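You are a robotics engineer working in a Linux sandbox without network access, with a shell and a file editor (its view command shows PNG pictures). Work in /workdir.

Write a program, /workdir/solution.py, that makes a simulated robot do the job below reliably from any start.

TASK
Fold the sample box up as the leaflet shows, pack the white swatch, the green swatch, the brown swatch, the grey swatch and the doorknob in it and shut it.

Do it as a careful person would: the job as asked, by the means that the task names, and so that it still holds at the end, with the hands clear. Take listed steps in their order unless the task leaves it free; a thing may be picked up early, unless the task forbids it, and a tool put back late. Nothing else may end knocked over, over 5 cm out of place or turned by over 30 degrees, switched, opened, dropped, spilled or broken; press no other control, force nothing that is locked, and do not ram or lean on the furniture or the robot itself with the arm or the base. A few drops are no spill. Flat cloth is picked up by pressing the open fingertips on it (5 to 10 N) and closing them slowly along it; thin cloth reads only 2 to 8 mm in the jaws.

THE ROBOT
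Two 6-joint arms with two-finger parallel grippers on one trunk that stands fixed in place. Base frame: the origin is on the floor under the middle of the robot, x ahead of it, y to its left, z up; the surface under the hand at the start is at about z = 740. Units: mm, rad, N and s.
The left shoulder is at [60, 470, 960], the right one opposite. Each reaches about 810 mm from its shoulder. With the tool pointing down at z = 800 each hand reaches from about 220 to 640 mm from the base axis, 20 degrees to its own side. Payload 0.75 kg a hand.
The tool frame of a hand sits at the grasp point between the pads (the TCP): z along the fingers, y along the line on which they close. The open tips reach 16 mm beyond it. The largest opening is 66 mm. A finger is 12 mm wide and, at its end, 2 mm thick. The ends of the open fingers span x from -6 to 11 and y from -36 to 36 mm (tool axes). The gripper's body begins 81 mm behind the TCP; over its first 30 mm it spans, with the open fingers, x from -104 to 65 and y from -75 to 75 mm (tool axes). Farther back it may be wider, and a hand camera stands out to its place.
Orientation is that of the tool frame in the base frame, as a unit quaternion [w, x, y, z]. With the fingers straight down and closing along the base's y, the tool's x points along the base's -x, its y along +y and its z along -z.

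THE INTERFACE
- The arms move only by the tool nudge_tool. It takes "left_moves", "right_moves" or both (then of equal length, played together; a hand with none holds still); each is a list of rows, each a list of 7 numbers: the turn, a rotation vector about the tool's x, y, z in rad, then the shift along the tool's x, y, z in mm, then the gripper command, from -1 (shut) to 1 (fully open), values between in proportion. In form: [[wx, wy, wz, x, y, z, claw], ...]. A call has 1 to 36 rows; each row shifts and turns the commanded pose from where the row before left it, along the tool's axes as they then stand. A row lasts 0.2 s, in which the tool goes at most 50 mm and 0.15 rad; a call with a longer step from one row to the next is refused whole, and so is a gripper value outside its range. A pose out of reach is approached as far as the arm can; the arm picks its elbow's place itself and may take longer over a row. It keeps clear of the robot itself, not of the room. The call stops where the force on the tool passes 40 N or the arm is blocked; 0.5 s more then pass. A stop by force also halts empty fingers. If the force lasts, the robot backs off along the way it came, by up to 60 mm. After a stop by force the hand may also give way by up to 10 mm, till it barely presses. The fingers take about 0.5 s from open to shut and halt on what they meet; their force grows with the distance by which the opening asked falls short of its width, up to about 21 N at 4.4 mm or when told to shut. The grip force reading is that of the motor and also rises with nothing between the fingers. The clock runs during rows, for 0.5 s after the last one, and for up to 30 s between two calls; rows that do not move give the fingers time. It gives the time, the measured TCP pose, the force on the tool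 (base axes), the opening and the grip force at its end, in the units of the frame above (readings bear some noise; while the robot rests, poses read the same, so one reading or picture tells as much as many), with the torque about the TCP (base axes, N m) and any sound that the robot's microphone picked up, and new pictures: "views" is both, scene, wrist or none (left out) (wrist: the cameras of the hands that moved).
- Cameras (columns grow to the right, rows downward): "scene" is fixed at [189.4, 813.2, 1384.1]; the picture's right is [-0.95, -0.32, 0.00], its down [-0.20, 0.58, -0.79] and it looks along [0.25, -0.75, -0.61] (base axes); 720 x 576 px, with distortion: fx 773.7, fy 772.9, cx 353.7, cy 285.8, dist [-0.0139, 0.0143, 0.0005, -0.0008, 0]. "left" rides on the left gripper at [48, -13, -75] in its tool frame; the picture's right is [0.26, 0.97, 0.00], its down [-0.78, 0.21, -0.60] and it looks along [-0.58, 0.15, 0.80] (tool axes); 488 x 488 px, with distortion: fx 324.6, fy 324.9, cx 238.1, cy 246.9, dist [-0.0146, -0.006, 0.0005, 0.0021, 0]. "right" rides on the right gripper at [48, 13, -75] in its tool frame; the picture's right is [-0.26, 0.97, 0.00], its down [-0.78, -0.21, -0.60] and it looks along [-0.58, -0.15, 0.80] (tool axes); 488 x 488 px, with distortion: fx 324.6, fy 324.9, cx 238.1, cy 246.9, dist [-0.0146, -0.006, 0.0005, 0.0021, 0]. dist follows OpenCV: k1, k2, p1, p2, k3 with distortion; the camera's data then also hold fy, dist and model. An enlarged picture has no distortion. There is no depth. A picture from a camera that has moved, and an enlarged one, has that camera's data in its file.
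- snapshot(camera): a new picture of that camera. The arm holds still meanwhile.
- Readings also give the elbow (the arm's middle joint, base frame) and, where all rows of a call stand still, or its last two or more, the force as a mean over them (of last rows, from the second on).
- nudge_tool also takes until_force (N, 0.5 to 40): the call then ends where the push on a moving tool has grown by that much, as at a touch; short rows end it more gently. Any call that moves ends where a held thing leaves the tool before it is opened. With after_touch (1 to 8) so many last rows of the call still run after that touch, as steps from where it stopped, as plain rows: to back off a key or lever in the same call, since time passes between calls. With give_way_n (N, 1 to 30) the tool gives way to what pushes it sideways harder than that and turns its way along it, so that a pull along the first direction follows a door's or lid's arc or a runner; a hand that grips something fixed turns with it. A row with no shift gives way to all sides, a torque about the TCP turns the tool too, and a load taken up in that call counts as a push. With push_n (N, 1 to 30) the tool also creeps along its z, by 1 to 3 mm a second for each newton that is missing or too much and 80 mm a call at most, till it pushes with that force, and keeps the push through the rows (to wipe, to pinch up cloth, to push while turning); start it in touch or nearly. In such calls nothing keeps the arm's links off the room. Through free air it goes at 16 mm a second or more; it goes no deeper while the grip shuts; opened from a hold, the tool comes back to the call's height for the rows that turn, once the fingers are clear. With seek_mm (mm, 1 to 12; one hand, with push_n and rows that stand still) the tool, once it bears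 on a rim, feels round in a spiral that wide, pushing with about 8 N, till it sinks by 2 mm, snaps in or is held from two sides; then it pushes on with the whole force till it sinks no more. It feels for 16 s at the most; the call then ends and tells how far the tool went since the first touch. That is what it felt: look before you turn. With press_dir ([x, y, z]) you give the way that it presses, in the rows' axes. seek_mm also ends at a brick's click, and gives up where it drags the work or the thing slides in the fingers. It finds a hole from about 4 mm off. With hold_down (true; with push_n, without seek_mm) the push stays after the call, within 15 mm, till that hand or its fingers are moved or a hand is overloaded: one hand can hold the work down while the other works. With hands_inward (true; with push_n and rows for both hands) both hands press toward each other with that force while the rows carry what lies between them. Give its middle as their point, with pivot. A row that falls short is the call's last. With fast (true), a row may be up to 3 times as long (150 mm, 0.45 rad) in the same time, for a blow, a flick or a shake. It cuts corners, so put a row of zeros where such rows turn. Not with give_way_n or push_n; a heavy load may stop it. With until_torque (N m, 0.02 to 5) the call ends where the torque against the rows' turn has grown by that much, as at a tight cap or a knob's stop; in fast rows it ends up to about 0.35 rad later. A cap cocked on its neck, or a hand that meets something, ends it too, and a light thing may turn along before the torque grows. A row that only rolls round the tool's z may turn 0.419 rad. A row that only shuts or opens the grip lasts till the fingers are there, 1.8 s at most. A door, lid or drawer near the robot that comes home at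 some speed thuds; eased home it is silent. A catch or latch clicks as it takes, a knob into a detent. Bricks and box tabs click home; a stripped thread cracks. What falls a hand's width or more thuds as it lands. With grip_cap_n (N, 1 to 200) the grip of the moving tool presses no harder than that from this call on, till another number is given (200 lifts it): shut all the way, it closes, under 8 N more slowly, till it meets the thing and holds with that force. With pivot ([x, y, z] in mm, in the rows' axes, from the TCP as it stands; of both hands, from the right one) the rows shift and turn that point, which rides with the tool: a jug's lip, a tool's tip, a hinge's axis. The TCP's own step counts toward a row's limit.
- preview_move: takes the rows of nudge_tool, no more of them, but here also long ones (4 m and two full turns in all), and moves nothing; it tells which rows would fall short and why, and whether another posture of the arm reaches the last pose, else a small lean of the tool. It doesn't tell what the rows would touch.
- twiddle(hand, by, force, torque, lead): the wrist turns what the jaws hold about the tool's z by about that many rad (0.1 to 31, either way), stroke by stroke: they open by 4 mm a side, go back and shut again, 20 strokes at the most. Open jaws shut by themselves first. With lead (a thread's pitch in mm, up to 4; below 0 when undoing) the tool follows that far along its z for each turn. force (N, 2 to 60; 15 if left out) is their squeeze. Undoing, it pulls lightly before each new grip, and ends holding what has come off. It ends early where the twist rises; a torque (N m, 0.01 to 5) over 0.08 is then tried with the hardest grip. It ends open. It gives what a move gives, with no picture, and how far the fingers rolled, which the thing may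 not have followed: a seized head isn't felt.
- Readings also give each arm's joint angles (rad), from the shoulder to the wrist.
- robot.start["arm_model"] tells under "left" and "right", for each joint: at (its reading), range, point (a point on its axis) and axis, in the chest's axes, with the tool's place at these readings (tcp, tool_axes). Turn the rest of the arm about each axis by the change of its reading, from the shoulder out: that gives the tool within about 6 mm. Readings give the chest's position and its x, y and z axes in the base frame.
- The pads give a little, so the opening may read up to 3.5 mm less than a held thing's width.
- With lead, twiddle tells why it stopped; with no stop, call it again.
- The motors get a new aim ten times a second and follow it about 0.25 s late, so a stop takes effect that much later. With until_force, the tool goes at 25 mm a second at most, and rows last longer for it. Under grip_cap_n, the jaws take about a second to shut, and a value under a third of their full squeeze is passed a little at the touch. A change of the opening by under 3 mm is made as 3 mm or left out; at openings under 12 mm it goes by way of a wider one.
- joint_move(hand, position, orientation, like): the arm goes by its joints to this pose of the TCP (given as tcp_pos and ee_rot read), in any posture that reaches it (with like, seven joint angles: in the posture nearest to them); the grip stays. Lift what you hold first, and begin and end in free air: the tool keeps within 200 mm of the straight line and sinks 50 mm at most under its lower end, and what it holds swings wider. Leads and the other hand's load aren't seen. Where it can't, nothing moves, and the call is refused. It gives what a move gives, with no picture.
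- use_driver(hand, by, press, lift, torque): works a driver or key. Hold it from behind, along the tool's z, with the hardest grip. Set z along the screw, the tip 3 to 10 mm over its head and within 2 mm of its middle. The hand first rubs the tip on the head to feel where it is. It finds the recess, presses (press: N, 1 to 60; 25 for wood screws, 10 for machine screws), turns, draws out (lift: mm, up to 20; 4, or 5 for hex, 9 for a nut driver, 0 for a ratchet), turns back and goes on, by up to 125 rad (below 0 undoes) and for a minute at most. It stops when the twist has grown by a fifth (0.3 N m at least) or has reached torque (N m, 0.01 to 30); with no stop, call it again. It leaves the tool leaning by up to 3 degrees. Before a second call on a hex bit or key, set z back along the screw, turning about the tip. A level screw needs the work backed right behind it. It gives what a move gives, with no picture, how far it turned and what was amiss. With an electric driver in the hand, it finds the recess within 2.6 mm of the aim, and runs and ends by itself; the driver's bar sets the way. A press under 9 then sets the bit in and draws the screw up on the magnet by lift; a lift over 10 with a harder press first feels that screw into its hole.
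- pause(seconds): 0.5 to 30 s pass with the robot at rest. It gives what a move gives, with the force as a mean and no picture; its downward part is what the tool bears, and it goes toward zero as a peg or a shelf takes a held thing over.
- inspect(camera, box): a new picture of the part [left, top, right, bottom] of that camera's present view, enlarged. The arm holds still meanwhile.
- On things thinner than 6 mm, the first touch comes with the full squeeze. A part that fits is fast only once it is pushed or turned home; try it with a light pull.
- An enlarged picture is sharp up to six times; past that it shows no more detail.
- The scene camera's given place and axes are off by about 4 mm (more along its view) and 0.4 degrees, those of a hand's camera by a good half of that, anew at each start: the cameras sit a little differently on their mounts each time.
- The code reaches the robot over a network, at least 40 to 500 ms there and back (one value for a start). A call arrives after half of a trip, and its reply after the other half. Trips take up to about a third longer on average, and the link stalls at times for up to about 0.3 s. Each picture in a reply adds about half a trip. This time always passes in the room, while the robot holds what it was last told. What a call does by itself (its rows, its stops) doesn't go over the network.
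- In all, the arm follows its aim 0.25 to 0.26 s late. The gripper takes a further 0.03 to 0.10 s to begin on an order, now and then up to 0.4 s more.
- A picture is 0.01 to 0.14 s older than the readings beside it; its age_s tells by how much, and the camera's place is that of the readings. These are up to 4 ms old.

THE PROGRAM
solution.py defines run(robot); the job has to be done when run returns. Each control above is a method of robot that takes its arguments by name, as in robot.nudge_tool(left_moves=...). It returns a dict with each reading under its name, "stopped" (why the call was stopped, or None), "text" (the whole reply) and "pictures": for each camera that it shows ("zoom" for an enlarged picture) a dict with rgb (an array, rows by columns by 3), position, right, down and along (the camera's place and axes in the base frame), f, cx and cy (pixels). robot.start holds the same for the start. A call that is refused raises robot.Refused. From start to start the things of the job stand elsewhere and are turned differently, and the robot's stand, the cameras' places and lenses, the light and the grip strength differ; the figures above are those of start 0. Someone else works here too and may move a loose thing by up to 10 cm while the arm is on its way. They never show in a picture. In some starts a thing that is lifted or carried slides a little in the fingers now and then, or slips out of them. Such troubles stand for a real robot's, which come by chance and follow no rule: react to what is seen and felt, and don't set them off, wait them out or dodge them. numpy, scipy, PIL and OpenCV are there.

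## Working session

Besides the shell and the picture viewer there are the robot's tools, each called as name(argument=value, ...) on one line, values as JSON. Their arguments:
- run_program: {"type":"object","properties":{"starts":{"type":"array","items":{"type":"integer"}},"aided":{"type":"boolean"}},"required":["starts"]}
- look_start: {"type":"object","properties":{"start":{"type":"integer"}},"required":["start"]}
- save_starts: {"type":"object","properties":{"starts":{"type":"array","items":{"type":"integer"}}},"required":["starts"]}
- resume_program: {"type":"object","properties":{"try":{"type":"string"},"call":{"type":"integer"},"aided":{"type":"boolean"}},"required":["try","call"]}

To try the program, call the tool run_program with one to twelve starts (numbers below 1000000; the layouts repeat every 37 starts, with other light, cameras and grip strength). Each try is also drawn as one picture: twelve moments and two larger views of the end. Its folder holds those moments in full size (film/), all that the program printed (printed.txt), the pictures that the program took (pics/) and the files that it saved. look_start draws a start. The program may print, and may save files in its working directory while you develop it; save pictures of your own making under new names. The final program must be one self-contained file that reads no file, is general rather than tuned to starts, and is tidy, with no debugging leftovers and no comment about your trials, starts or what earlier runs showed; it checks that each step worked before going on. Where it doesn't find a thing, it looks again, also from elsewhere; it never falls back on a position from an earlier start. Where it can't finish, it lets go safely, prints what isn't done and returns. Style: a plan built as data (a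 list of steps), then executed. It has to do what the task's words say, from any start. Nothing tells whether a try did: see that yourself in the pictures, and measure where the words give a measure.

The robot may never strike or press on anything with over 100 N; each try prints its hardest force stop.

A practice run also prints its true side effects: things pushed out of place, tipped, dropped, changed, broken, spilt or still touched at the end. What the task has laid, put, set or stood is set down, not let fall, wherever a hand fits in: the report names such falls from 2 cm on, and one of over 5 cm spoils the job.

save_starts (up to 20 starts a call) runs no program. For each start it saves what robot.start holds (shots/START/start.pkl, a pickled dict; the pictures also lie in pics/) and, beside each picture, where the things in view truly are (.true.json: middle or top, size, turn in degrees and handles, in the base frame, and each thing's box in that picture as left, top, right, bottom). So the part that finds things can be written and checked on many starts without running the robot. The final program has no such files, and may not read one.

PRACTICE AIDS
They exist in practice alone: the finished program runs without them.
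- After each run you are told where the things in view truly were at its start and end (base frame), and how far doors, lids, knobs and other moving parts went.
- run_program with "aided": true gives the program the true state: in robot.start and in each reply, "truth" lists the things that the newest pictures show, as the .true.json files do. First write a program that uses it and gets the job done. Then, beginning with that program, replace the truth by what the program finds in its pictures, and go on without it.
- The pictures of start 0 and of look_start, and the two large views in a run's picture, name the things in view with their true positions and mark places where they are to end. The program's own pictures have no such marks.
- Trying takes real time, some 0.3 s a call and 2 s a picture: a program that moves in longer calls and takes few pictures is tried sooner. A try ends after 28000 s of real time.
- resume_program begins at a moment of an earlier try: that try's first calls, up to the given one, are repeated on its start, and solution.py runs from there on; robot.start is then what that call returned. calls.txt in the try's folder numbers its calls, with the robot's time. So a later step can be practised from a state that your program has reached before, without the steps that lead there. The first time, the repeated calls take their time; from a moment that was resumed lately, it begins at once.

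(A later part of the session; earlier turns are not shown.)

```bash
cd /workdir && cat src/d_sight.py src/d_things.py
```

```text
# ---------------------------------------------------------------------------- seeing the box

class Shot:
    """A picture without its distortion, with the joint readings of the arm that took it."""

    def __init__(self, name, picture, q=None):
        self.name, self.q, self.given = name, q, camera_frame(picture)
        self.focal = np.array([picture['f'], picture.get('fy', picture['f'])])
        self.centre = np.array([picture['cx'], picture['cy']])
        lens = np.vstack([np.c_[np.diag(self.focal), self.centre], [0, 0, 1]])
        rgb = np.asarray(picture['rgb'])
        maps = cv2.initUndistortRectifyMap(lens, np.array(picture.get('dist', [0.0] * 5), float), None,
                                           lens, rgb.shape[1::-1], cv2.CV_32FC1)
        self.rgb = cv2.remap(rgb.astype('f4'), *maps, cv2.INTER_LINEAR, borderMode=cv2.BORDER_REPLICATE)
        soft = cv2.GaussianBlur(self.rgb, (0, 0), 0.8)
        self.redness = (soft[..., 0] - soft[..., 1]) / (soft.sum(-1) + 20)

    def pixels(self, seen):
        """Where points, given in the camera's frame, lie in the picture."""
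        return seen[..., :2] / np.maximum(seen[..., 2:], 1) * self.focal + self.centre

    def slopes(self, blur=1.0):
        """The gradients, to the right and downward, of the colours' logarithms with their hue stressed."""
        soft = np.log(cv2.GaussianBlur(self.rgb, (0, 0), blur) + 8)
        soft = 3 * soft - 2 * soft.mean(2, keepdims=True)
        return cv2.Sobel(soft, cv2.CV_32F, 1, 0) / 8, cv2.Sobel(soft, cv2.CV_32F, 0, 1) / 8


def sample(image, pixels, outside=np.nan):
    if not pixels.size:
        return np.zeros(pixels.shape[:-1] + image.shape[2:])
    rows = pixels.reshape(len(pixels), -1, 2).astype('f4')
    values = cv2.remap(image, rows, None, cv2.INTER_LINEAR, borderValue=[outside] * 3)
    return values.reshape(pixels.shape[:-1] + image.shape[2:])


def contrast(shot, slopes, points, directions):
    """How each colour changes across edges, given in the camera's frame."""
    pixels = shot.pixels(points)
    along = shot.pixels(points + directions) - pixels
    along /= norm(along)[..., None] + 1e-9
    return sample(slopes[0], pixels, 0) * along[..., 1:] - sample(slopes[1], pixels, 0) * along[..., :1]


def climb(score, centre, spans, rounds=3, count=7):
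    """The best place of a score on ever finer grids, and the score there."""
    grid = np.array(list(itertools.product(np.linspace(-1, 1, count), repeat=len(spans)))) * spans
    for _ in range(rounds):
        scores = score(centre + grid)
        centre, grid = centre + grid[scores.argmax()], grid * 2.4 / (count - 1)
    return centre, scores.max()


def clip_near(polygon, depth=15):
    """The part of a polygon that lies in front of the camera."""
    kept = []
    for a, b in zip(polygon, np.roll(polygon, -1, 0)):
        if a[2] >= depth:
            kept.append(a)
        if (a[2] - depth) * (b[2] - depth) < 0:
            kept.append(a + (b - a) * (depth - a[2]) / (b[2] - a[2]))
    return np.array(kept)


def outline_of(box, shot, camera):
    """The box's mask in a picture, and points on its outline with their outward normals there."""
    mask, parts = np.zeros(shot.redness.shape, 'u1'), []
    for index, (name, panel) in enumerate(PANELS.items()):
        frame = inverse(camera) @ box.panel(name)
        for height in (0, CARD):
            face = place(frame, np.c_[panel.outline, np.full(len(panel.outline), height)])
            face = face if face[:, 2].min() > 15 else clip_near(face)
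            if len(face):
                cv2.fillPoly(mask, [np.round(shot.pixels(face) * 8).astype('i4')], 1, shift=3)
        edges = EDGES[name]
        parts.append(np.c_[edges[:, :2] @ frame[:3, :2].T + frame[:3, 3], edges[:, 2:4] @ frame[:3, :2].T,
                           np.tile([*frame[:3, 2] * CARD, index], (len(edges), 1)), edges[:, 4]])
    rows = np.vstack(parts)
    rows = rows[rows[:, 2] > 30]
    along = shot.pixels(rows[:, :3] + rows[:, 3:6]) - shot.pixels(rows[:, :3])
    normal = along[:, ::-1] * [-1, 1] / (norm(along)[:, None] + 1e-9)
    rows, normal = np.vstack([rows, rows]), np.vstack([normal, -normal])
    inner, outer = rows[:, :3], rows[:, :3] + rows[:, 6:9]
    farther = ((shot.pixels(outer) - shot.pixels(inner)) * normal).sum(1) > 0
    points = np.where(farther[:, None], outer, inner)
    beyond = shot.pixels(points)[:, None] + normal[:, None] * np.array([2, 4, 6.5])[:, None]
    bare = (sample(mask.astype('f4'), beyond) < 0.3).all(1)
    bare &= np.tile(norm(along) * inner[:len(along), 2] > 0.15 * shot.focal[0], 2)
    return mask > 0, points[bare], normal[bare], rows[bare, 9].astype(int), rows[bare, 10]


def find_edges(cardness, pixels, normal, reach):
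    """How far along each normal the card gives way to the table; NaN where it does not."""
    steps = np.arange(-np.ceil(reach.max()) - 6, np.ceil(reach.max()) + 6.01, 0.5)
    values = sample(cardness, pixels[:, None] + normal[:, None] * steps[:, None])

    def at(offset):
        return values[:, 12 + offset:values.shape[1] - 12 + offset]

    steps = steps[12:-12]
    drop = np.nan_to_num(at(-2) - at(2))
    fits = (at(-5) + at(-8) + at(-11) > 1.1) & (at(5) + at(8) + at(11) < -1.1)
    score = drop * (fits & (np.abs(steps) <= reach[:, None]))
    best = np.argmax(score * (1 - 0.4 * np.abs(steps) / reach[:, None]), 1)
    near = np.clip(best[:, None] + np.arange(-3, 4), 0, len(steps) - 1)
    weight = np.take_along_axis(drop, near, 1)
    weight = np.maximum(weight - 0.5 * weight.max(1, keepdims=True), 0) + 1e-9
    found = score[np.arange(len(best)), best] > 0.35
    return np.where(found, (steps[near] * weight).sum(1) / weight.sum(1), np.nan)


def edge_slopes(box, shot, camera, points, normal, owners):
    """How each outline point moves along its normal with the camera, the box's spot and each fold."""
    lens = normal * shot.focal / points[:, 2:]
    slope = np.c_[lens, -(lens * points[:, :2]).sum(1) / points[:, 2]]
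    pull, where = slope @ camera[:3, :3].T, place(camera, points)
    creases = np.array([box.crease(name) for name in HINGES])
    swing = np.cross(where[:, None] - creases[:, :3, 3], pull[:, None])
    return np.c_[np.cross(slope, points), -slope, pull[:, :2],
                 np.cross(where - box.frame[:3, 3], pull)[:, 2],
                 (swing * creases[:, :3, 0]).sum(2) * LINEAGE[owners] * DEG]


Fit = namedtuple('Fit', 'guess change doubt cover matched wrong mask')


class Belief:
    """A Gaussian estimate of the arms' and the scene camera's errors, the box's spot and its folds.

    Each picture refines all of them together, from the outline of the card against the table.
    """
    SLOT = {'left': slice(0, 21), 'right': slice(21, 42), 'scene': slice(42, 48)}
    SPOT = slice(48, 51)
    FOLD = {name: 51 + k for k, name in enumerate(HINGES)}
    SPREAD = np.r_[Arm.SPREAD, Arm.SPREAD, [0.4 * DEG] * 3, 4, 4, 7, 60, 60, 20 * DEG, [0.2] * len(HINGES)]
    SHAKE = np.r_[[0.07 * DEG] * 3, [0.35] * 3, np.zeros(3 + len(HINGES))]

    def __init__(self, reply):
        self.mean = np.zeros(len(self.SPREAD))
        self.mean[self.SPOT] = 420, 50, 0
        self.doubt = np.diag(self.SPREAD ** 2)
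        self.arms = {hand: Arm(hand, reply, self.mean[self.SLOT[hand]]) for hand in HANDS}
        self.grey, self.gauged = dict.fromkeys(self.SLOT, 0.0), False

    def box(self, change=None):
        state = self.mean[self.SPOT.start:] + (0 if change is None else change)
        return Box(state[:3], dict(zip(HINGES, state[3:])))

    def camera(self, shot, change=0):
        error = self.mean[self.SLOT[shot.name]] + change
        if shot.name == 'scene':
            return shot.given @ from_twist(error)
        return self.arms[shot.name].camera(shot.q, error)

    def cardness(self, shot):
        """1 for card, -1 for table and 0 for what is grey."""
        return (shot.redness - self.grey[shot.name]) / 0.037

    def expect(self, name, angle, spread):
        index = self.FOLD[name]
        self.mean[index], self.doubt[index], self.doubt[:, index] = angle, 0, 0
        self.doubt[index, index] = spread ** 2

    def spread(self, index):
        return np.sqrt(self.doubt[index, index])

    def forget(self):
        self.doubt = np.diag(self.SPREAD ** 2)

    def loosen(self, shift, turn, fold=1.2):
        """The box may have slid and turned this much, and its raised flaps have moved."""
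        bent = np.abs(self.mean[self.SPOT.stop:]) > 3
        self.doubt += np.diag(np.r_[np.zeros(self.SPOT.start), shift, shift, turn * DEG, bent * fold] ** 2)

    def search(self, shot, shift, turn):
        """The change of the box's spot, within these bounds, with which it covers the most card."""
        box, to_camera = self.box(), inverse(self.camera(shot))
        points = place(inverse(box.frame), box.points())[::2]
        votes = cv2.GaussianBlur(np.nan_to_num(np.clip(self.cardness(shot), -1, 1)), (0, 0), 2)
        best = np.zeros(3)
        for step, turn_step in ((14, 5 * DEG), (4, 1.5 * DEG)):
            line = np.arange(-np.ceil(shift / step), np.ceil(shift / step) + 1) * step
            shifts = best[:2] + np.array(list(itertools.product(line, line)))
            count, trials = np.ceil(turn * DEG / turn_step), []
            for yaw in best[2] + np.arange(-count, count + 1) * turn_step:
                seen = place(to_camera @ on_table(box.spot + [0, 0, yaw]), points)
                seen = seen + (shifts @ to_camera[:3, :2].T)[:, None]
                depth = np.maximum(seen[..., 2], 60)
                score = (sample(votes, shot.pixels(seen), 0) / depth ** 2).sum(1)
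                trials.append((score.max(), *shifts[score.argmax()], yaw))
            best, shift, turn = np.array(max(trials)[1:]), step, turn_step / DEG
        return best

    def sensitivity(self, shot):
        """How the state moves what a picture depends on: its camera, the box's spot and the folds."""
        slot, camera = self.SLOT[shot.name], self.camera(shot)
        matrix = np.eye(len(self.mean))[self.SPOT.start - 6:]
        matrix[:6] = 0
        matrix[:6, slot] = np.transpose([twist(camera, self.camera(shot, 1e-5 * nudge)) / 1e-5
                                         for nudge in np.eye(slot.stop - slot.start)])
        return matrix

    def fit(self, shot, prior, guess, spot):
        """Gauss-Newton fit of the box's outline to a picture, for a guessed change of the folds."""
        cardness, inverse_prior, doubt = self.cardness(shot), np.linalg.inv(prior), prior
        change, offset = np.r_[np.zeros(6), spot, 0 * guess], np.r_[np.zeros(3), guess]
        for widest in (40, 30, 22, 15, 10, 7, 5, 4, 3):
            camera, box = self.camera(shot) @ from_twist(change), self.box(change[6:] + offset)
            mask, points, normal, owners, tolerance = outline_of(box, shot, camera)
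            if len(points) < 8:
                return Fit(guess, change, prior, -np.inf, 0, 0, mask)
            slopes = edge_slopes(box, shot, camera, points, normal, owners)
            noise = np.hypot(0.7, tolerance * shot.focal[0] / points[:, 2])
            reach = np.clip(3 * np.sqrt(((slopes @ prior) * slopes).sum(1)), 3, widest) + noise
            miss = find_edges(cardness, shot.pixels(points), normal, reach)
            found, miss, step = np.isfinite(miss), np.nan_to_num(miss), np.zeros(len(change))
            for _ in range(4):
                scale = np.maximum(reach / 4, noise)
                weight = found / (1 + ((miss - slopes @ step) / scale) ** 2) / (1.5 * scale) ** 2
                doubt = np.linalg.inv(slopes.T @ (slopes * weight[:, None]) + inverse_prior)
                step = doubt @ (slopes.T @ (weight * miss) - inverse_prior @ change)
            change = change + step
        matched = found & (np.abs(miss - slopes @ step) < 2 * noise)
        across = shot.pixels(points)[:, None] + normal[:, None] * (noise[:, None, None] + 3) * [[-1], [1]]
        sides = sample(cardness, across)
        wrong = ~matched & ((sides < -0.5).all(1) | (sides > 0.5).all(1))
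        cover = np.nansum(np.clip(cardness[mask], -1, 1)) - 60 * change @ inverse_prior @ change
        return Fit(guess, change, doubt, cover - 400 * guess.any(), matched.sum(), wrong.sum(), mask)

    def see(self, shot, guesses=(), search=None):
        """Takes in a picture if the box's outline fits it. True if it does, None if too little shows.

        `guesses` are other sets of fold angles that may hold; `search` is a (shift, turn) within
        which the box is looked for first.
        """
        matrix = self.sensitivity(shot)
        prior = matrix @ self.doubt @ matrix.T + np.diag(self.SHAKE ** 2)
        spots, folds = [np.zeros(3)] + ([self.search(shot, *search)] if search else []), self.box().folds
        changes = [np.array([guess.get(name, now) - now for name, now in folds.items()]) for guess in ({}, *guesses)]
        fit = max((self.fit(shot, prior, change, spot) for spot in spots for change in changes),
                  key=lambda fit: fit.cover)
        if fit.matched < max(45 if search else 18, 4 * fit.wrong):
            return False if fit.wrong > 8 else None
        self.mean[self.SPOT.stop:] += fit.guess
        gain = self.doubt @ matrix.T @ np.linalg.inv(prior)
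        self.mean += gain @ fit.change
        self.doubt -= gain @ (prior - fit.doubt) @ gain.T
        self.doubt = (self.doubt + self.doubt.T) / 2
        self.learn_colours(shot, fit.mask)
        return True

    def see_fingertips(self, hand, shots):
        """Finds how a hand's camera sits on its mount, from its open fingers in some pictures."""
        to_camera, parts = inverse(self.arms[hand].mount), np.linspace(0.1, 0.9, 8)[:, None, None]
        corners = np.array([place(to_camera, (FINGERTIP + [0, OPEN / 2, 0]) * [1, side, 1]) for side in (-1, 1)])
        starts, edges = corners[:, :-1].reshape(-1, 3), np.diff(corners, axis=1).reshape(-1, 3)
        points, directions = (starts + edges * parts).reshape(-1, 3), np.tile(edges / 15, (len(parts), 1))
        slopes = [shot.slopes() for shot in shots]

        def score(shifts):
            return sum(np.sqrt(norm(contrast(shot, slope, points - shifts[:, None], directions))).mean(1)
                       for shot, slope in zip(shots, slopes))

        shift = climb(score, np.zeros(3), [6.5, 6.5, 11], count=15)[0]
        matrix, end = np.zeros((3, len(self.mean))), self.SLOT[hand].stop
        matrix[:, end - 6:end] = np.c_[np.cross(np.eye(3), points.mean(0)).T, np.eye(3)]
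        gain = self.doubt @ matrix.T @ np.linalg.inv(matrix @ self.doubt @ matrix.T + np.diag([0.1, 0.1, 0.5]))
        self.mean += gain @ (shift - matrix @ self.mean)
        self.doubt -= gain @ matrix @ self.doubt

    def learn_colours(self, shot, mask):
        cardness = self.cardness(shot)
        around = cv2.dilate(mask.astype('u1'), np.ones((41, 41))) > mask
        card, table = shot.redness[mask & (cardness > 0.3)], shot.redness[around & (cardness < -0.3)]
        if min(len(card), len(table)) > 3000:
            middle = (np.median(card) + np.median(table)) / 2
            self.grey[shot.name] += 0.5 * (middle - self.grey[shot.name])



# ---------------------------------------------------------------------------- seeing the things

KNOB = 'doorknob'
THINGS = ('white swatch', 'green swatch', 'brown swatch', 'grey swatch', KNOB)
SWATCH_SIZE, KNOB_RADIUS, KNOB_WAIST = np.array([75.0, 50, 18]), 16.0, 7.0
LABEL = np.array([(x, y, 18.0) for x in (14, 19, 24, 29) for y in (-19, -14)])
CLEARNESS = dict(zip(THINGS, (0.12, 0.08, 0.11, 0.11, 0.13)))
Thing = namedtuple('Thing', 'name spot score in_box')


def ring(radius, count):
    turns = np.arange(count) * 2 * np.pi / count
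    return np.c_[np.cos(turns), np.sin(turns), np.zeros(count)] * radius


def swatch_rim(margin=0):
    """Points along the four sides of a swatch's top, as (side, point, xyz)."""
    corners = np.array([(1, 1, 2), (-1, 1, 2), (-1, -1, 2), (1, -1, 2)]) * (SWATCH_SIZE / 2 + [margin, margin, 0])
    parts = np.linspace(0.12, 0.88, 8)[:, None]
    return np.array([a + (b - a) * parts for a, b in zip(corners, np.roll(corners, -1, 0))])


def knob_rim(margin=0):
    return ring(KNOB_RADIUS + margin, 24).reshape(6, 4, 3) + [0, 0, KNOB_WAIST]


def rim_of(name):
    return knob_rim if name == KNOB else swatch_rim


def footprint(name, spot, margin=0):
    return place(on_table(spot), rim_of(name)(margin).reshape(-1, 3))[:, :2]


def grid(low, high, step):
    """Spots (x, y, 0) that cover a rectangle."""
    x, y = np.meshgrid(*[np.arange(lo, hi + 1, step) for lo, hi in zip(low, high)])
    return np.c_[x.ravel(), y.ravel(), np.zeros(x.size)]


class Sighting:
    """What one picture shows of the things that lie on the table, or on the box's floor."""

    def __init__(self, belief, shot, in_box=False):
        camera, self.box = belief.camera(shot), belief.box()
        self.shot, self.in_box, self.to_camera = shot, in_box, inverse(raised(camera, -CARD * in_box))
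        scale = shot.focal[0] / (camera[2, 3] - TABLE)
        self.rough, self.fine = max(2.2, 2.4 * scale), max(0.9, 0.6 * scale)
        self.slopes = {blur: shot.slopes(blur) for blur in (self.rough, self.fine)}
        self.cardness, card = belief.cardness(shot), outline_of(self.box, shot, camera)[0]
        self.oddness = np.abs(self.cardness - 1.1) if in_box else self.cardness + 1
        self.oddness[card != in_box] = np.nan

    def seen(self, spots, points):
        """The points of a shape, laid at each of some spots (x, y, yaw), in the camera's frame."""
        spots = np.atleast_2d(spots)
        turned = (points[..., 0] + 1j * points[..., 1]).ravel() * np.exp(1j * spots[:, 2:])
        heights = np.broadcast_to(points[..., 2].ravel() + TABLE, turned.shape)
        return place(self.to_camera, np.dstack([turned.real + spots[:, :1], turned.imag + spots[:, 1:2], heights]))

    def under(self, image, spots, points):
        return sample(image, self.shot.pixels(self.seen(spots, points)))

    def sharpness(self, spots, shape, blur):
        """How clearly all sides of a shape stand out at each spot."""
        points = self.seen(spots, shape)
        ahead = self.seen(spots, shape + np.gradient(shape, axis=1) / 10)
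        sides = contrast(self.shot, self.slopes[blur], points, ahead - points).reshape(-1, *shape.shape)
        return np.exp(np.log(np.minimum(norm(sides.mean(2)) * blur, 0.25) + 1e-3).mean(1))

    def settle(self, rim, spot, reach=5):
        """The spot, near a given one, at which a rim stands out best, and how clearly it does."""
        spans = [reach, reach, 7 * DEG * (rim is swatch_rim)]
        return climb(lambda trial: self.sharpness(trial, rim(), self.fine), spot, spans, count=4 + 3 * (reach // 5))

    def name_at(self, rim, spot):
        """Tells the things apart by hue and grain; the green one from the table by its label."""
        top = np.vstack([rim(margin) for margin in ((-5, -12, -19) if rim is swatch_rim else (-3, -6, -10))])
        hues, light = self.under(self.cardness, spot, top), np.log(self.under(self.shot.rgb, spot, top).sum(2) + 8)
        if np.isnan(hues).mean() > 0.3:
            return None
        hue, grain = np.nanmedian(hues), np.nanmedian(np.abs(light - np.nanmedian(light)))
        if rim is knob_rim:
            return KNOB if hue > 1.5 else None
        if hue < -0.6:
            labels = [self.under(self.cardness, spot, LABEL * [side, side, 1]).mean() for side in (-1, 1)]
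            return None if np.max(labels) < hue + 0.5 else 'green swatch'
        return 'brown swatch' if hue > 1.2 else 'grey swatch' if grain > 0.04 else 'white swatch'

    def thing(self, seeds, rim):
        """The thing with this rim that lies in full view near some seeds, or None."""
        turns = np.arange(0, np.pi, 10 * DEG) if rim is swatch_rim else [0]
        spots = np.array([(x, y, turn) for x, y in seeds[:, :2] for turn in turns])
        rough = spots[np.argsort(self.sharpness(spots, rim(), self.rough))[-5:]]
        spot, score = max((self.settle(rim, start) for start in rough), key=lambda found: found[1])
        name, around = self.name_at(rim, spot), self.under(self.oddness, spot, rim(20))
        alone = self.in_box or (around < 0.7).sum() > max(0.7 * np.isfinite(around).sum(), 10)
        whole = np.isfinite(self.under(self.cardness, spot, rim(1))).mean() > 0.93
        found = name and alone and whole and score > CLEARNESS[name]
        return Thing(name, spot, score, self.in_box) if found else None

    def confirm(self, name, spot):
        """The thing, if it lies about where it is expected; part of it may be hidden."""
        spot, score = self.settle(rim_of(name), spot, 10)
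        found = score > 0.7 * CLEARNESS[name] and self.name_at(rim_of(name), spot) == name
        return Thing(name, spot, score, self.in_box) if found else None

    def things(self, low=(195, -690), high=(760, 690)):
        """The clearest thing of each name that lies in full view within these bounds."""
        spots, found = grid(low, high, 5), {}
        odd = (self.under(self.oddness, spots, ring(4, 4) + [0, 0, 15]) > 0.55).sum(1) >= 3
        marks = spots[odd]
        if len(marks) and not self.in_box:
            around = self.under(self.oddness, marks, ring(62, 24))
            marks = marks[((around < 0.55).sum(1) >= 8) & ((around > 0.55).sum(1) <= 11)]
        while len(marks):
            cluster = norm(marks - marks[np.argmax((cdist(marks, marks) < 25).sum(1))]) < 35
            seeds = spots[cdist(spots, marks[cluster][::2]).min(1) < 22]
            thing = self.thing(seeds, swatch_rim) or self.thing(seeds, knob_rim)
            if thing:
                local = np.abs(place(inverse(on_table(thing.spot)), marks)[:, :2])
                cluster |= (local < np.abs(rim_of(thing.name)(16)).max((0, 1))[:2]).all(1)
                found[thing.name] = max(thing, found.get(thing.name, thing), key=lambda t: t.score)
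            marks = marks[~cluster]
        return found
```

```bash
cd /workdir && cat src/e_rig.py
```

```text
# ---------------------------------------------------------------------------- moving about

FINGER_BALLS = np.array([(0, 2, 11, 5), (0, 6, -3, 8), (-1, 11, -20, 13), (-3, 15, -42, 19), (-4, 14, -62, 20)])
HAND_BALLS = np.array([(0, -55, -87, 22), (0, -20, -87, 22), (0, 20, -87, 22), (0, 55, -87, 22),
                       (0, 0, -120, 36), (0, 0, -160, 36), (0, 0, -200, 42), (30, 0, -100, 15),
                       (-60, 0, -115, 28), (-95, 0, -117, 28)])
PLATFORM_EDGE, PLATFORM_TOP, EASEL_FOOT, EASEL_HALF_WIDTH = 180, 833, 615, 345
PLATFORM = np.array([(x, y, PLATFORM_TOP) for x, y in ((-200, -620), (184, -620), (184, 620), (-200, 620))])
SIGHT_LEAN = 17.5 * DEG
BOX_VIEWS = [('left', (0, 60), 0), ('right', (0, -120), 0), ('left', (0, 0), 60), ('right', (0, -60), -60),
             ('left', (-60, 120), -60), ('right', (-60, -200), 60)]
DETOURS = [(0, np.inf), (30, np.inf), (70, np.inf), (30, 480), (70, 480), (130, np.inf), (130, 480)]
HOME = {hand: pose(aim(DOWN, [-1, 0, 0]), [290, 0.8 * SHOULDER[hand][1], 980]) for hand in HANDS}


def hand_balls(tool, width, camera_side=0):
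    """Rows of (x, y, z, radius): balls that fill a hand."""
    finger = FINGER_BALLS + [0, width / 2, 0, 0]
    balls = np.vstack([finger, finger * [1, -1, 1, 1], HAND_BALLS, [54, camera_side, -85, 16]])
    return np.c_[place(tool, balls[:, :3]), balls[:, 3]]


def body(arm, tool, q, width):
    """Balls that fill a hand and its arm."""
    shoulder, elbow, wrist = chain(arm.hand, q)[1][1:4]
    parts = np.array([0.2, 0.4, 0.6, 0.8, 1])[:, None]
    return np.vstack([hand_balls(tool, width, arm.mount[1, 3]),
                      np.c_[wrist + (elbow - wrist) * parts, [48, 48, 35, 35, 45]],
                      np.c_[elbow + (shoulder - elbow) * parts, [45] * 5]])


def gap(balls, others):
    if not len(others):
        return np.inf
    return (cdist(balls[:, :3], others[:, :3]) - balls[:, 3:] - others[:, 3]).min()


def room(balls, easel=EASEL_FOOT):
    """The least gap between some balls and the robot's platform, the table and the leaflet's easel."""
    x, y, z, radius = balls.T
    platform = np.hypot(np.maximum(x - PLATFORM_EDGE, 0), np.maximum(z - PLATFORM_TOP, 0)) - radius
    leaflet = np.maximum(easel + 0.3 * (z - TABLE) - x, np.abs(y) - EASEL_HALF_WIDTH) - radius
    return min(platform.min(), leaflet.min(), (z - TABLE - radius + 8)[radius > 20].min())


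def standing_card(box, skip=()):
    points = box.points(skip)
    points = points[points[:, 2] > TABLE + 10]
    return np.c_[points, np.full(len(points), CARD / 2)]


def as_way(item):
    return item if isinstance(item, Way) else Way(item)


Choice = namedtuple('Choice', 'cost hand option balls')


class Rig:
    """Moves the arms about the room and keeps the belief up to date."""

    def __init__(self, robot):
        self.robot, self.reply = robot, robot.start
        self.belief = Belief(robot.start)
        self.arms = self.belief.arms
        self.engaged, self.carrier, self.carried_from = set(), None, None
        self.guesses, self.clicks = [], 0

    @property
    def box(self):
        return self.belief.box()

    def take(self, reply):
        self.reply = reply
        self.clicks += sum(line.count('click') for line in reply['text'].splitlines() if line.startswith('heard'))
        for hand, arm in self.arms.items():
            arm.q = read_joints(reply, hand)

    def width(self, hand):
        return self.reply[f'{hand}_width']

    def body(self, hand):
        arm = self.arms[hand]
        return body(arm, arm.tool(), arm.q, self.width(hand))

    def wait(self, seconds):
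        self.take(self.robot.pause(seconds=seconds))

    def send(self, hand, rows, **options):
        self.take(self.robot.nudge_tool(**{f'{hand}_moves': rows}, **options))

    def move(self, hand, *ways, step=30, hold=1, free=False, grip=200):
        """Takes a hand through waypoints. `free` says that it touches nothing at the end."""
        arm, idle = self.arms[hand], self.arms[OTHER[hand]]
        plan = arm.schedule([as_way(way) for way in ways], step)
        plan, done, before = plan + plan[-1:] * hold, 0, arm.q
        arm.set_off()
        while done < len(plan):
            rows, owners, idle_at = [], [], idle.q
            while done < len(plan) and len(rows) <= 31:
                rows += arm.rows_to(*plan[done])
                owners += [done] * (len(rows) - len(owners))
                done += 1
            self.send(hand, rows, grip_cap_n=grip)
            reason = self.reply['stopped']
            if reason:
                row = re.search(r'row (\d+)', reason)
                done = owners[min(int(row.group(1)), len(owners)) - 1] if row else owners[-1]
                sag, friction = droop(hand, arm.q)
                play = np.abs(arm.play + friction)
                arm.stopped(np.clip(plan[max(done - 1, 0)][0], arm.q + sag - play, arm.q + sag + play))
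                arm.target, arm.force = arm.q, np.zeros(3)
                idle.stopped(idle_at + droop(idle.hand, idle_at)[0])
                self.send(idle.hand, idle.rows_to(idle.target, idle.width, idle.force))
                if 'left the tool' not in reason:
                    raise Trouble(f'the {hand} hand met something hard')
                if self.carrier == hand:
                    raise Trouble(f'something slipped out of the {hand} hand')
        if norm(arm.goal()[:3, 3] - arm.tool()[:3, 3]) > 20:
            raise Trouble(f'the {hand} hand did not get where it was sent')
        arm.learn(before, free)

    def press(self, hand, force):
        """Leans on what the hand touches, from where it is."""
        self.arms[hand].target = self.arms[hand].q
        self.move(hand, Way(force=DOWN * force, rows=3))

    def land(self, hand, tool, force):
        self.move(hand, raised(tool, 14), free=True)
        self.move(hand, raised(tool, -1), step=4)
        self.press(hand, min(force, 10))
        if force > 10:
            self.press(hand, force)

    def leave(self, hand, height):
        """Takes the load off the hand where it is, and lifts it."""
        arm = self.arms[hand]
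        arm.target, tool = arm.q, arm.tool()
        self.engaged.discard(hand)
        self.move(hand, Way(tool, rows=2), Way(raised(tool, 8), step=5), raised(tool, height))

    def rate(self, hand, path, width, clear_of, card, easel):
        """What a path costs in joint range and room, and the balls that it sweeps; None if it won't do."""
        arm, ways = self.arms[hand], [as_way(way) for way in path]
        joints = [arm.joints(way.tool) for way in ways]
        if any(q is None for q in joints):
            return None
        joints = np.array(joints)
        margin = min((joints - JOINT_MIN).min(), (JOINT_MAX - joints).min(),
                     joints[:, 4].min() - 0.15, (joints[:, 2].min() - 0.35) / 2) / DEG
        if margin < 1 or np.abs(np.diff(joints, axis=0)).max(initial=0) > 2:
            return None
        balls = np.vstack([body(arm, way.tool, q, width if way.width is None else way.width)
                           for way, q in zip(ways, joints)])
        gaps = np.array([room(balls, easel), gap(balls, clear_of), gap(balls, card)])
        if (gaps < [-10, 5, -6]).any():
            return None
        return 0.6 * max(15 - margin, 0) + np.maximum([20, 40, 10] - gaps, 0) @ [1, 0.5, 2], balls

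    def choose(self, hands, options, path, width=OPEN, clear_of=(), card=(), easel=EASEL_FOOT):
        """The hand and the option, of a dict of options and their costs, whose path is the easiest."""
        clear_of = np.vstack([np.reshape(clear_of, (-1, 4)), *map(self.body, self.engaged - set(hands))])
        best = None
        for option, cost in sorted(options.items(), key=lambda entry: entry[1]):
            if best and cost >= best.cost:
                break
            ways = path(*option)
            for hand in hands:
                rating = self.rate(hand, ways, width, clear_of, card, easel)
                if rating and (not best or cost + rating[0] < best.cost):
                    best = Choice(cost + rating[0], hand, option, rating[1])
        if not best:
            raise Trouble('there is no way to reach the place')
        return best

    def route(self, hand, goal, rise, farthest):
        """Frames that lead to the goal by the joints, that far above its higher end and drawn in to an x."""
        arm, ends = self.arms[hand], []
        top = max(arm.goal()[2, 3], goal[2, 3]) + rise
        for end in (arm.goal(), goal):
            high = moved(end, [min(farthest - end[0, 3], 0), 0, top - end[2, 3]])
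            ends.append(high if rise and arm.reaches(high) else end)
        first, last = (arm.joints(end) for end in ends)
        if first is None or last is None:
            raise Trouble(f'the {hand} arm cannot reach that far')
        frames, floor = [], min(end[2, 3] for end in ends)
        for part in np.linspace(0, 1, int(np.abs(last - first).max() / 0.2) + 3):
            frame = arm.tool(first + (last - first) * part)
            lifted = raised(frame, max(floor - frame[2, 3], 0))
            frames.append(lifted if arm.reaches(lifted) else frame)
        return frames[1:] if not rise else frames + [goal]

    def travel(self, hand, goal, width=None):
        """Takes a hand to a frame through free air, and the other one out of its way."""
        arm, other, card = self.arms[hand], OTHER[hand], standing_card(self.box)
        span = max(arm.width, width or 0)

        def swept(frames):
            balls = [body(arm, frame, arm.joints(frame), span) for frame in frames]
            if self.carrier == hand:
                balls += [[*place(frame, [0, y, 8]), 16] for frame in frames for y in (-25, 0, 25)]
                balls += [[*place(frame, [x, 0, 8]), 16] for frame in frames for x in (-30, 30)]
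            return np.vstack(balls)

        def gaps(frames):
            balls = swept(frames)
            return np.array([room(balls), gap(balls, card), gap(balls, self.body(other))])

        routes = [self.route(hand, goal, *detour) for detour in DETOURS]
        self.make_room(hand, swept(routes[0]))
        wanted = np.minimum([15, 15, 30], gaps([arm.goal(), goal]) - 3)
        lack = [max((wanted - gaps(frames)).max(), 0) for frames in routes]
        if min(lack) > 15:
            raise Trouble(f'the {hand} arm has no free way')
        self.move(hand, *[Way(frame, width) for frame in routes[np.argmin(lack)]], step=40, free=True)

    def park(self, hand):
        if norm(self.arms[hand].goal()[:3, 3] - HOME[hand][:3, 3]) > 30:
            self.travel(hand, HOME[hand])

    def make_room(self, hand, balls):
        other = OTHER[hand]
        if other not in self.engaged and not np.array_equal(self.arms[other].goal(), HOME[other]):
            if gap(balls, self.body(other)) < 45:
                self.park(other)

    def shot(self, name, reply=None):
        """A picture of a camera, new unless a reply is given, with the robot itself blanked out."""
        reply = reply or self.robot.snapshot(camera=name)
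        shot = Shot(name, reply['pictures'][name], self.arms[name].q if name in HANDS else None)
        to_camera, robot = inverse(self.belief.camera(shot)), np.zeros(shot.redness.shape, 'u1')
        for hand, arm in self.arms.items():
            if hand == name:
                for side in (-1, 1):
                    corners = (FINGER + [0, self.width(hand) / 2, 0]) * [1, side, 1]
                    pixels = shot.pixels(place(to_camera @ arm.tool(), corners))
                    cv2.fillConvexPoly(robot, cv2.convexHull(pixels.astype('i4')), 1)
                continue
            for *centre, radius in self.body(hand):
                seen = place(to_camera, centre)
                if seen[2] > radius + 20:
                    size = int((radius + 6) * shot.focal[0] / seen[2])
                    cv2.circle(robot, shot.pixels(seen).astype(int).tolist(), size, 1, -1)
        slab = clip_near(place(to_camera, PLATFORM))
        if len(slab):
            cv2.fillConvexPoly(robot, shot.pixels(slab).astype('i4'), 1)
        margin = 11 if name == 'scene' or self.belief.gauged else 35
        shot.redness[cv2.dilate(robot, np.ones((margin, margin))) > 0] = np.nan
        return shot

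    def view(self, hand, target, distance, roll=None, tilt=10):
        """Takes a picture in whose open part the target lies, from about that roll and tilt."""
        arm = self.arms[hand]
        heading = np.arctan2(*(target - SHOULDER[hand])[1::-1])

        def path(lean, turn, length):
            line = rot_z(heading) @ rot_y(np.pi - lean * DEG)
            axes = line @ rot_z(turn * DEG) @ rot_y(SIGHT_LEAN)
            return [pose(axes, target - line[:, 2] * length - axes @ arm.mount[:3, 3])]

        roll = np.clip(arm.q[5] / DEG, -60, 60) if roll is None else roll
        options = {(tilt + lean, roll + turn, distance + more): abs(lean) / 8 + abs(turn) / 15 + abs(more) / 20
                   for lean in (-15, 0, 10, 20, 35) for turn in (-90, -45, 0, 45, 90) for more in (-40, 0, 60)}
        choice = self.choose([hand], options, path, card=standing_card(self.box))
        self.travel(hand, path(*choice.option)[0], OPEN)
        return self.shot(hand)

    def foresee(self, folds, spread=5, otherwise=()):
        """Notes the fold angles that a move should leave, and those that it may leave if it fails."""
        self.guesses = otherwise or [{name: self.box.folds[name] for name in folds}]
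        for name, angle in folds.items():
            self.belief.expect(name, angle, spread)

    def look(self, hand):
        """Refines the box's place and folds from where the hand is; tells whether the picture fits."""
        self.belief.loosen(3, 1)
        return self.belief.see(self.shot(hand), self.guesses)

    def find_box(self):
        """Looks for the box afresh, with the scene camera and from above."""
        belief, fitting = self.belief, 0
        for hand in HANDS:
            self.park(hand)
        belief.loosen(50, 12, 5)
        belief.see(self.shot('scene'), self.guesses, (130, 30))
        for hand, (u, v), roll in BOX_VIEWS:
            shot = self.view(hand, place(self.box.frame, [u, v, 30]), 320, roll)
            lost = belief.spread(belief.SPOT.start) > 20
            fitting += bool(belief.see(shot, self.guesses, (130, 30) if lost else (30, 8)))
            if fitting == 2:
                return
        raise Trouble('the box is not to be seen as it should be')

    def check(self, hand):
        """Looks at the box from where the hand is, and from farther off if that shows too little."""
        if self.look(hand):
            return
        for roll in (0, 60, -60):
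            shot = self.view(hand, place(self.box.frame, [0, 0, 30]), 280, roll)
            self.belief.loosen(8, 2, 3)
            if self.belief.see(shot, self.guesses, (30, 8)):
                return
        raise Trouble('the box is not where it was')

    def approach(self, hand, hover, width):
        """Takes a hand to hover(), a frame that depends on the box, and looks at the box from there."""
        before = self.box.spot
        self.travel(hand, hover(), width)
        if self.look(hand) is False:
            self.check(hand)
        if norm(self.box.spot[:2] - before[:2]) > 25:
            raise Trouble('the box has moved')
        if norm(hover()[:3, 3] - self.arms[hand].goal()[:3, 3]) > 6:
            self.travel(hand, hover(), width)

    def let_go(self):
        """Sets down what is carried, and takes both hands off whatever they touch."""
        if self.carrier and self.width(self.carrier) > 20:
            self.travel(self.carrier, raised(self.carried_from, 40))
            self.move(self.carrier, self.carried_from, step=8)
        self.carrier = None
        for hand in sorted(HANDS, key=lambda hand: self.arms[hand].width == 0):
            arm = self.arms[hand]
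            if gap(self.body(hand), standing_card(self.box)) > 40 and arm.tool()[2, 3] > TABLE + 90:
                continue
            arm.target, tool = arm.q, arm.tool()
            width = self.width(hand)
            with suppress(Trouble):
                self.move(hand, Way(tool, min(width + 20, OPEN) if width > 1 else 0, rows=3))
                self.move(hand, backed(tool, 60), step=15)
            with suppress(Trouble):
                self.move(hand, raised(arm.goal(), 60))
        self.engaged.clear()
```

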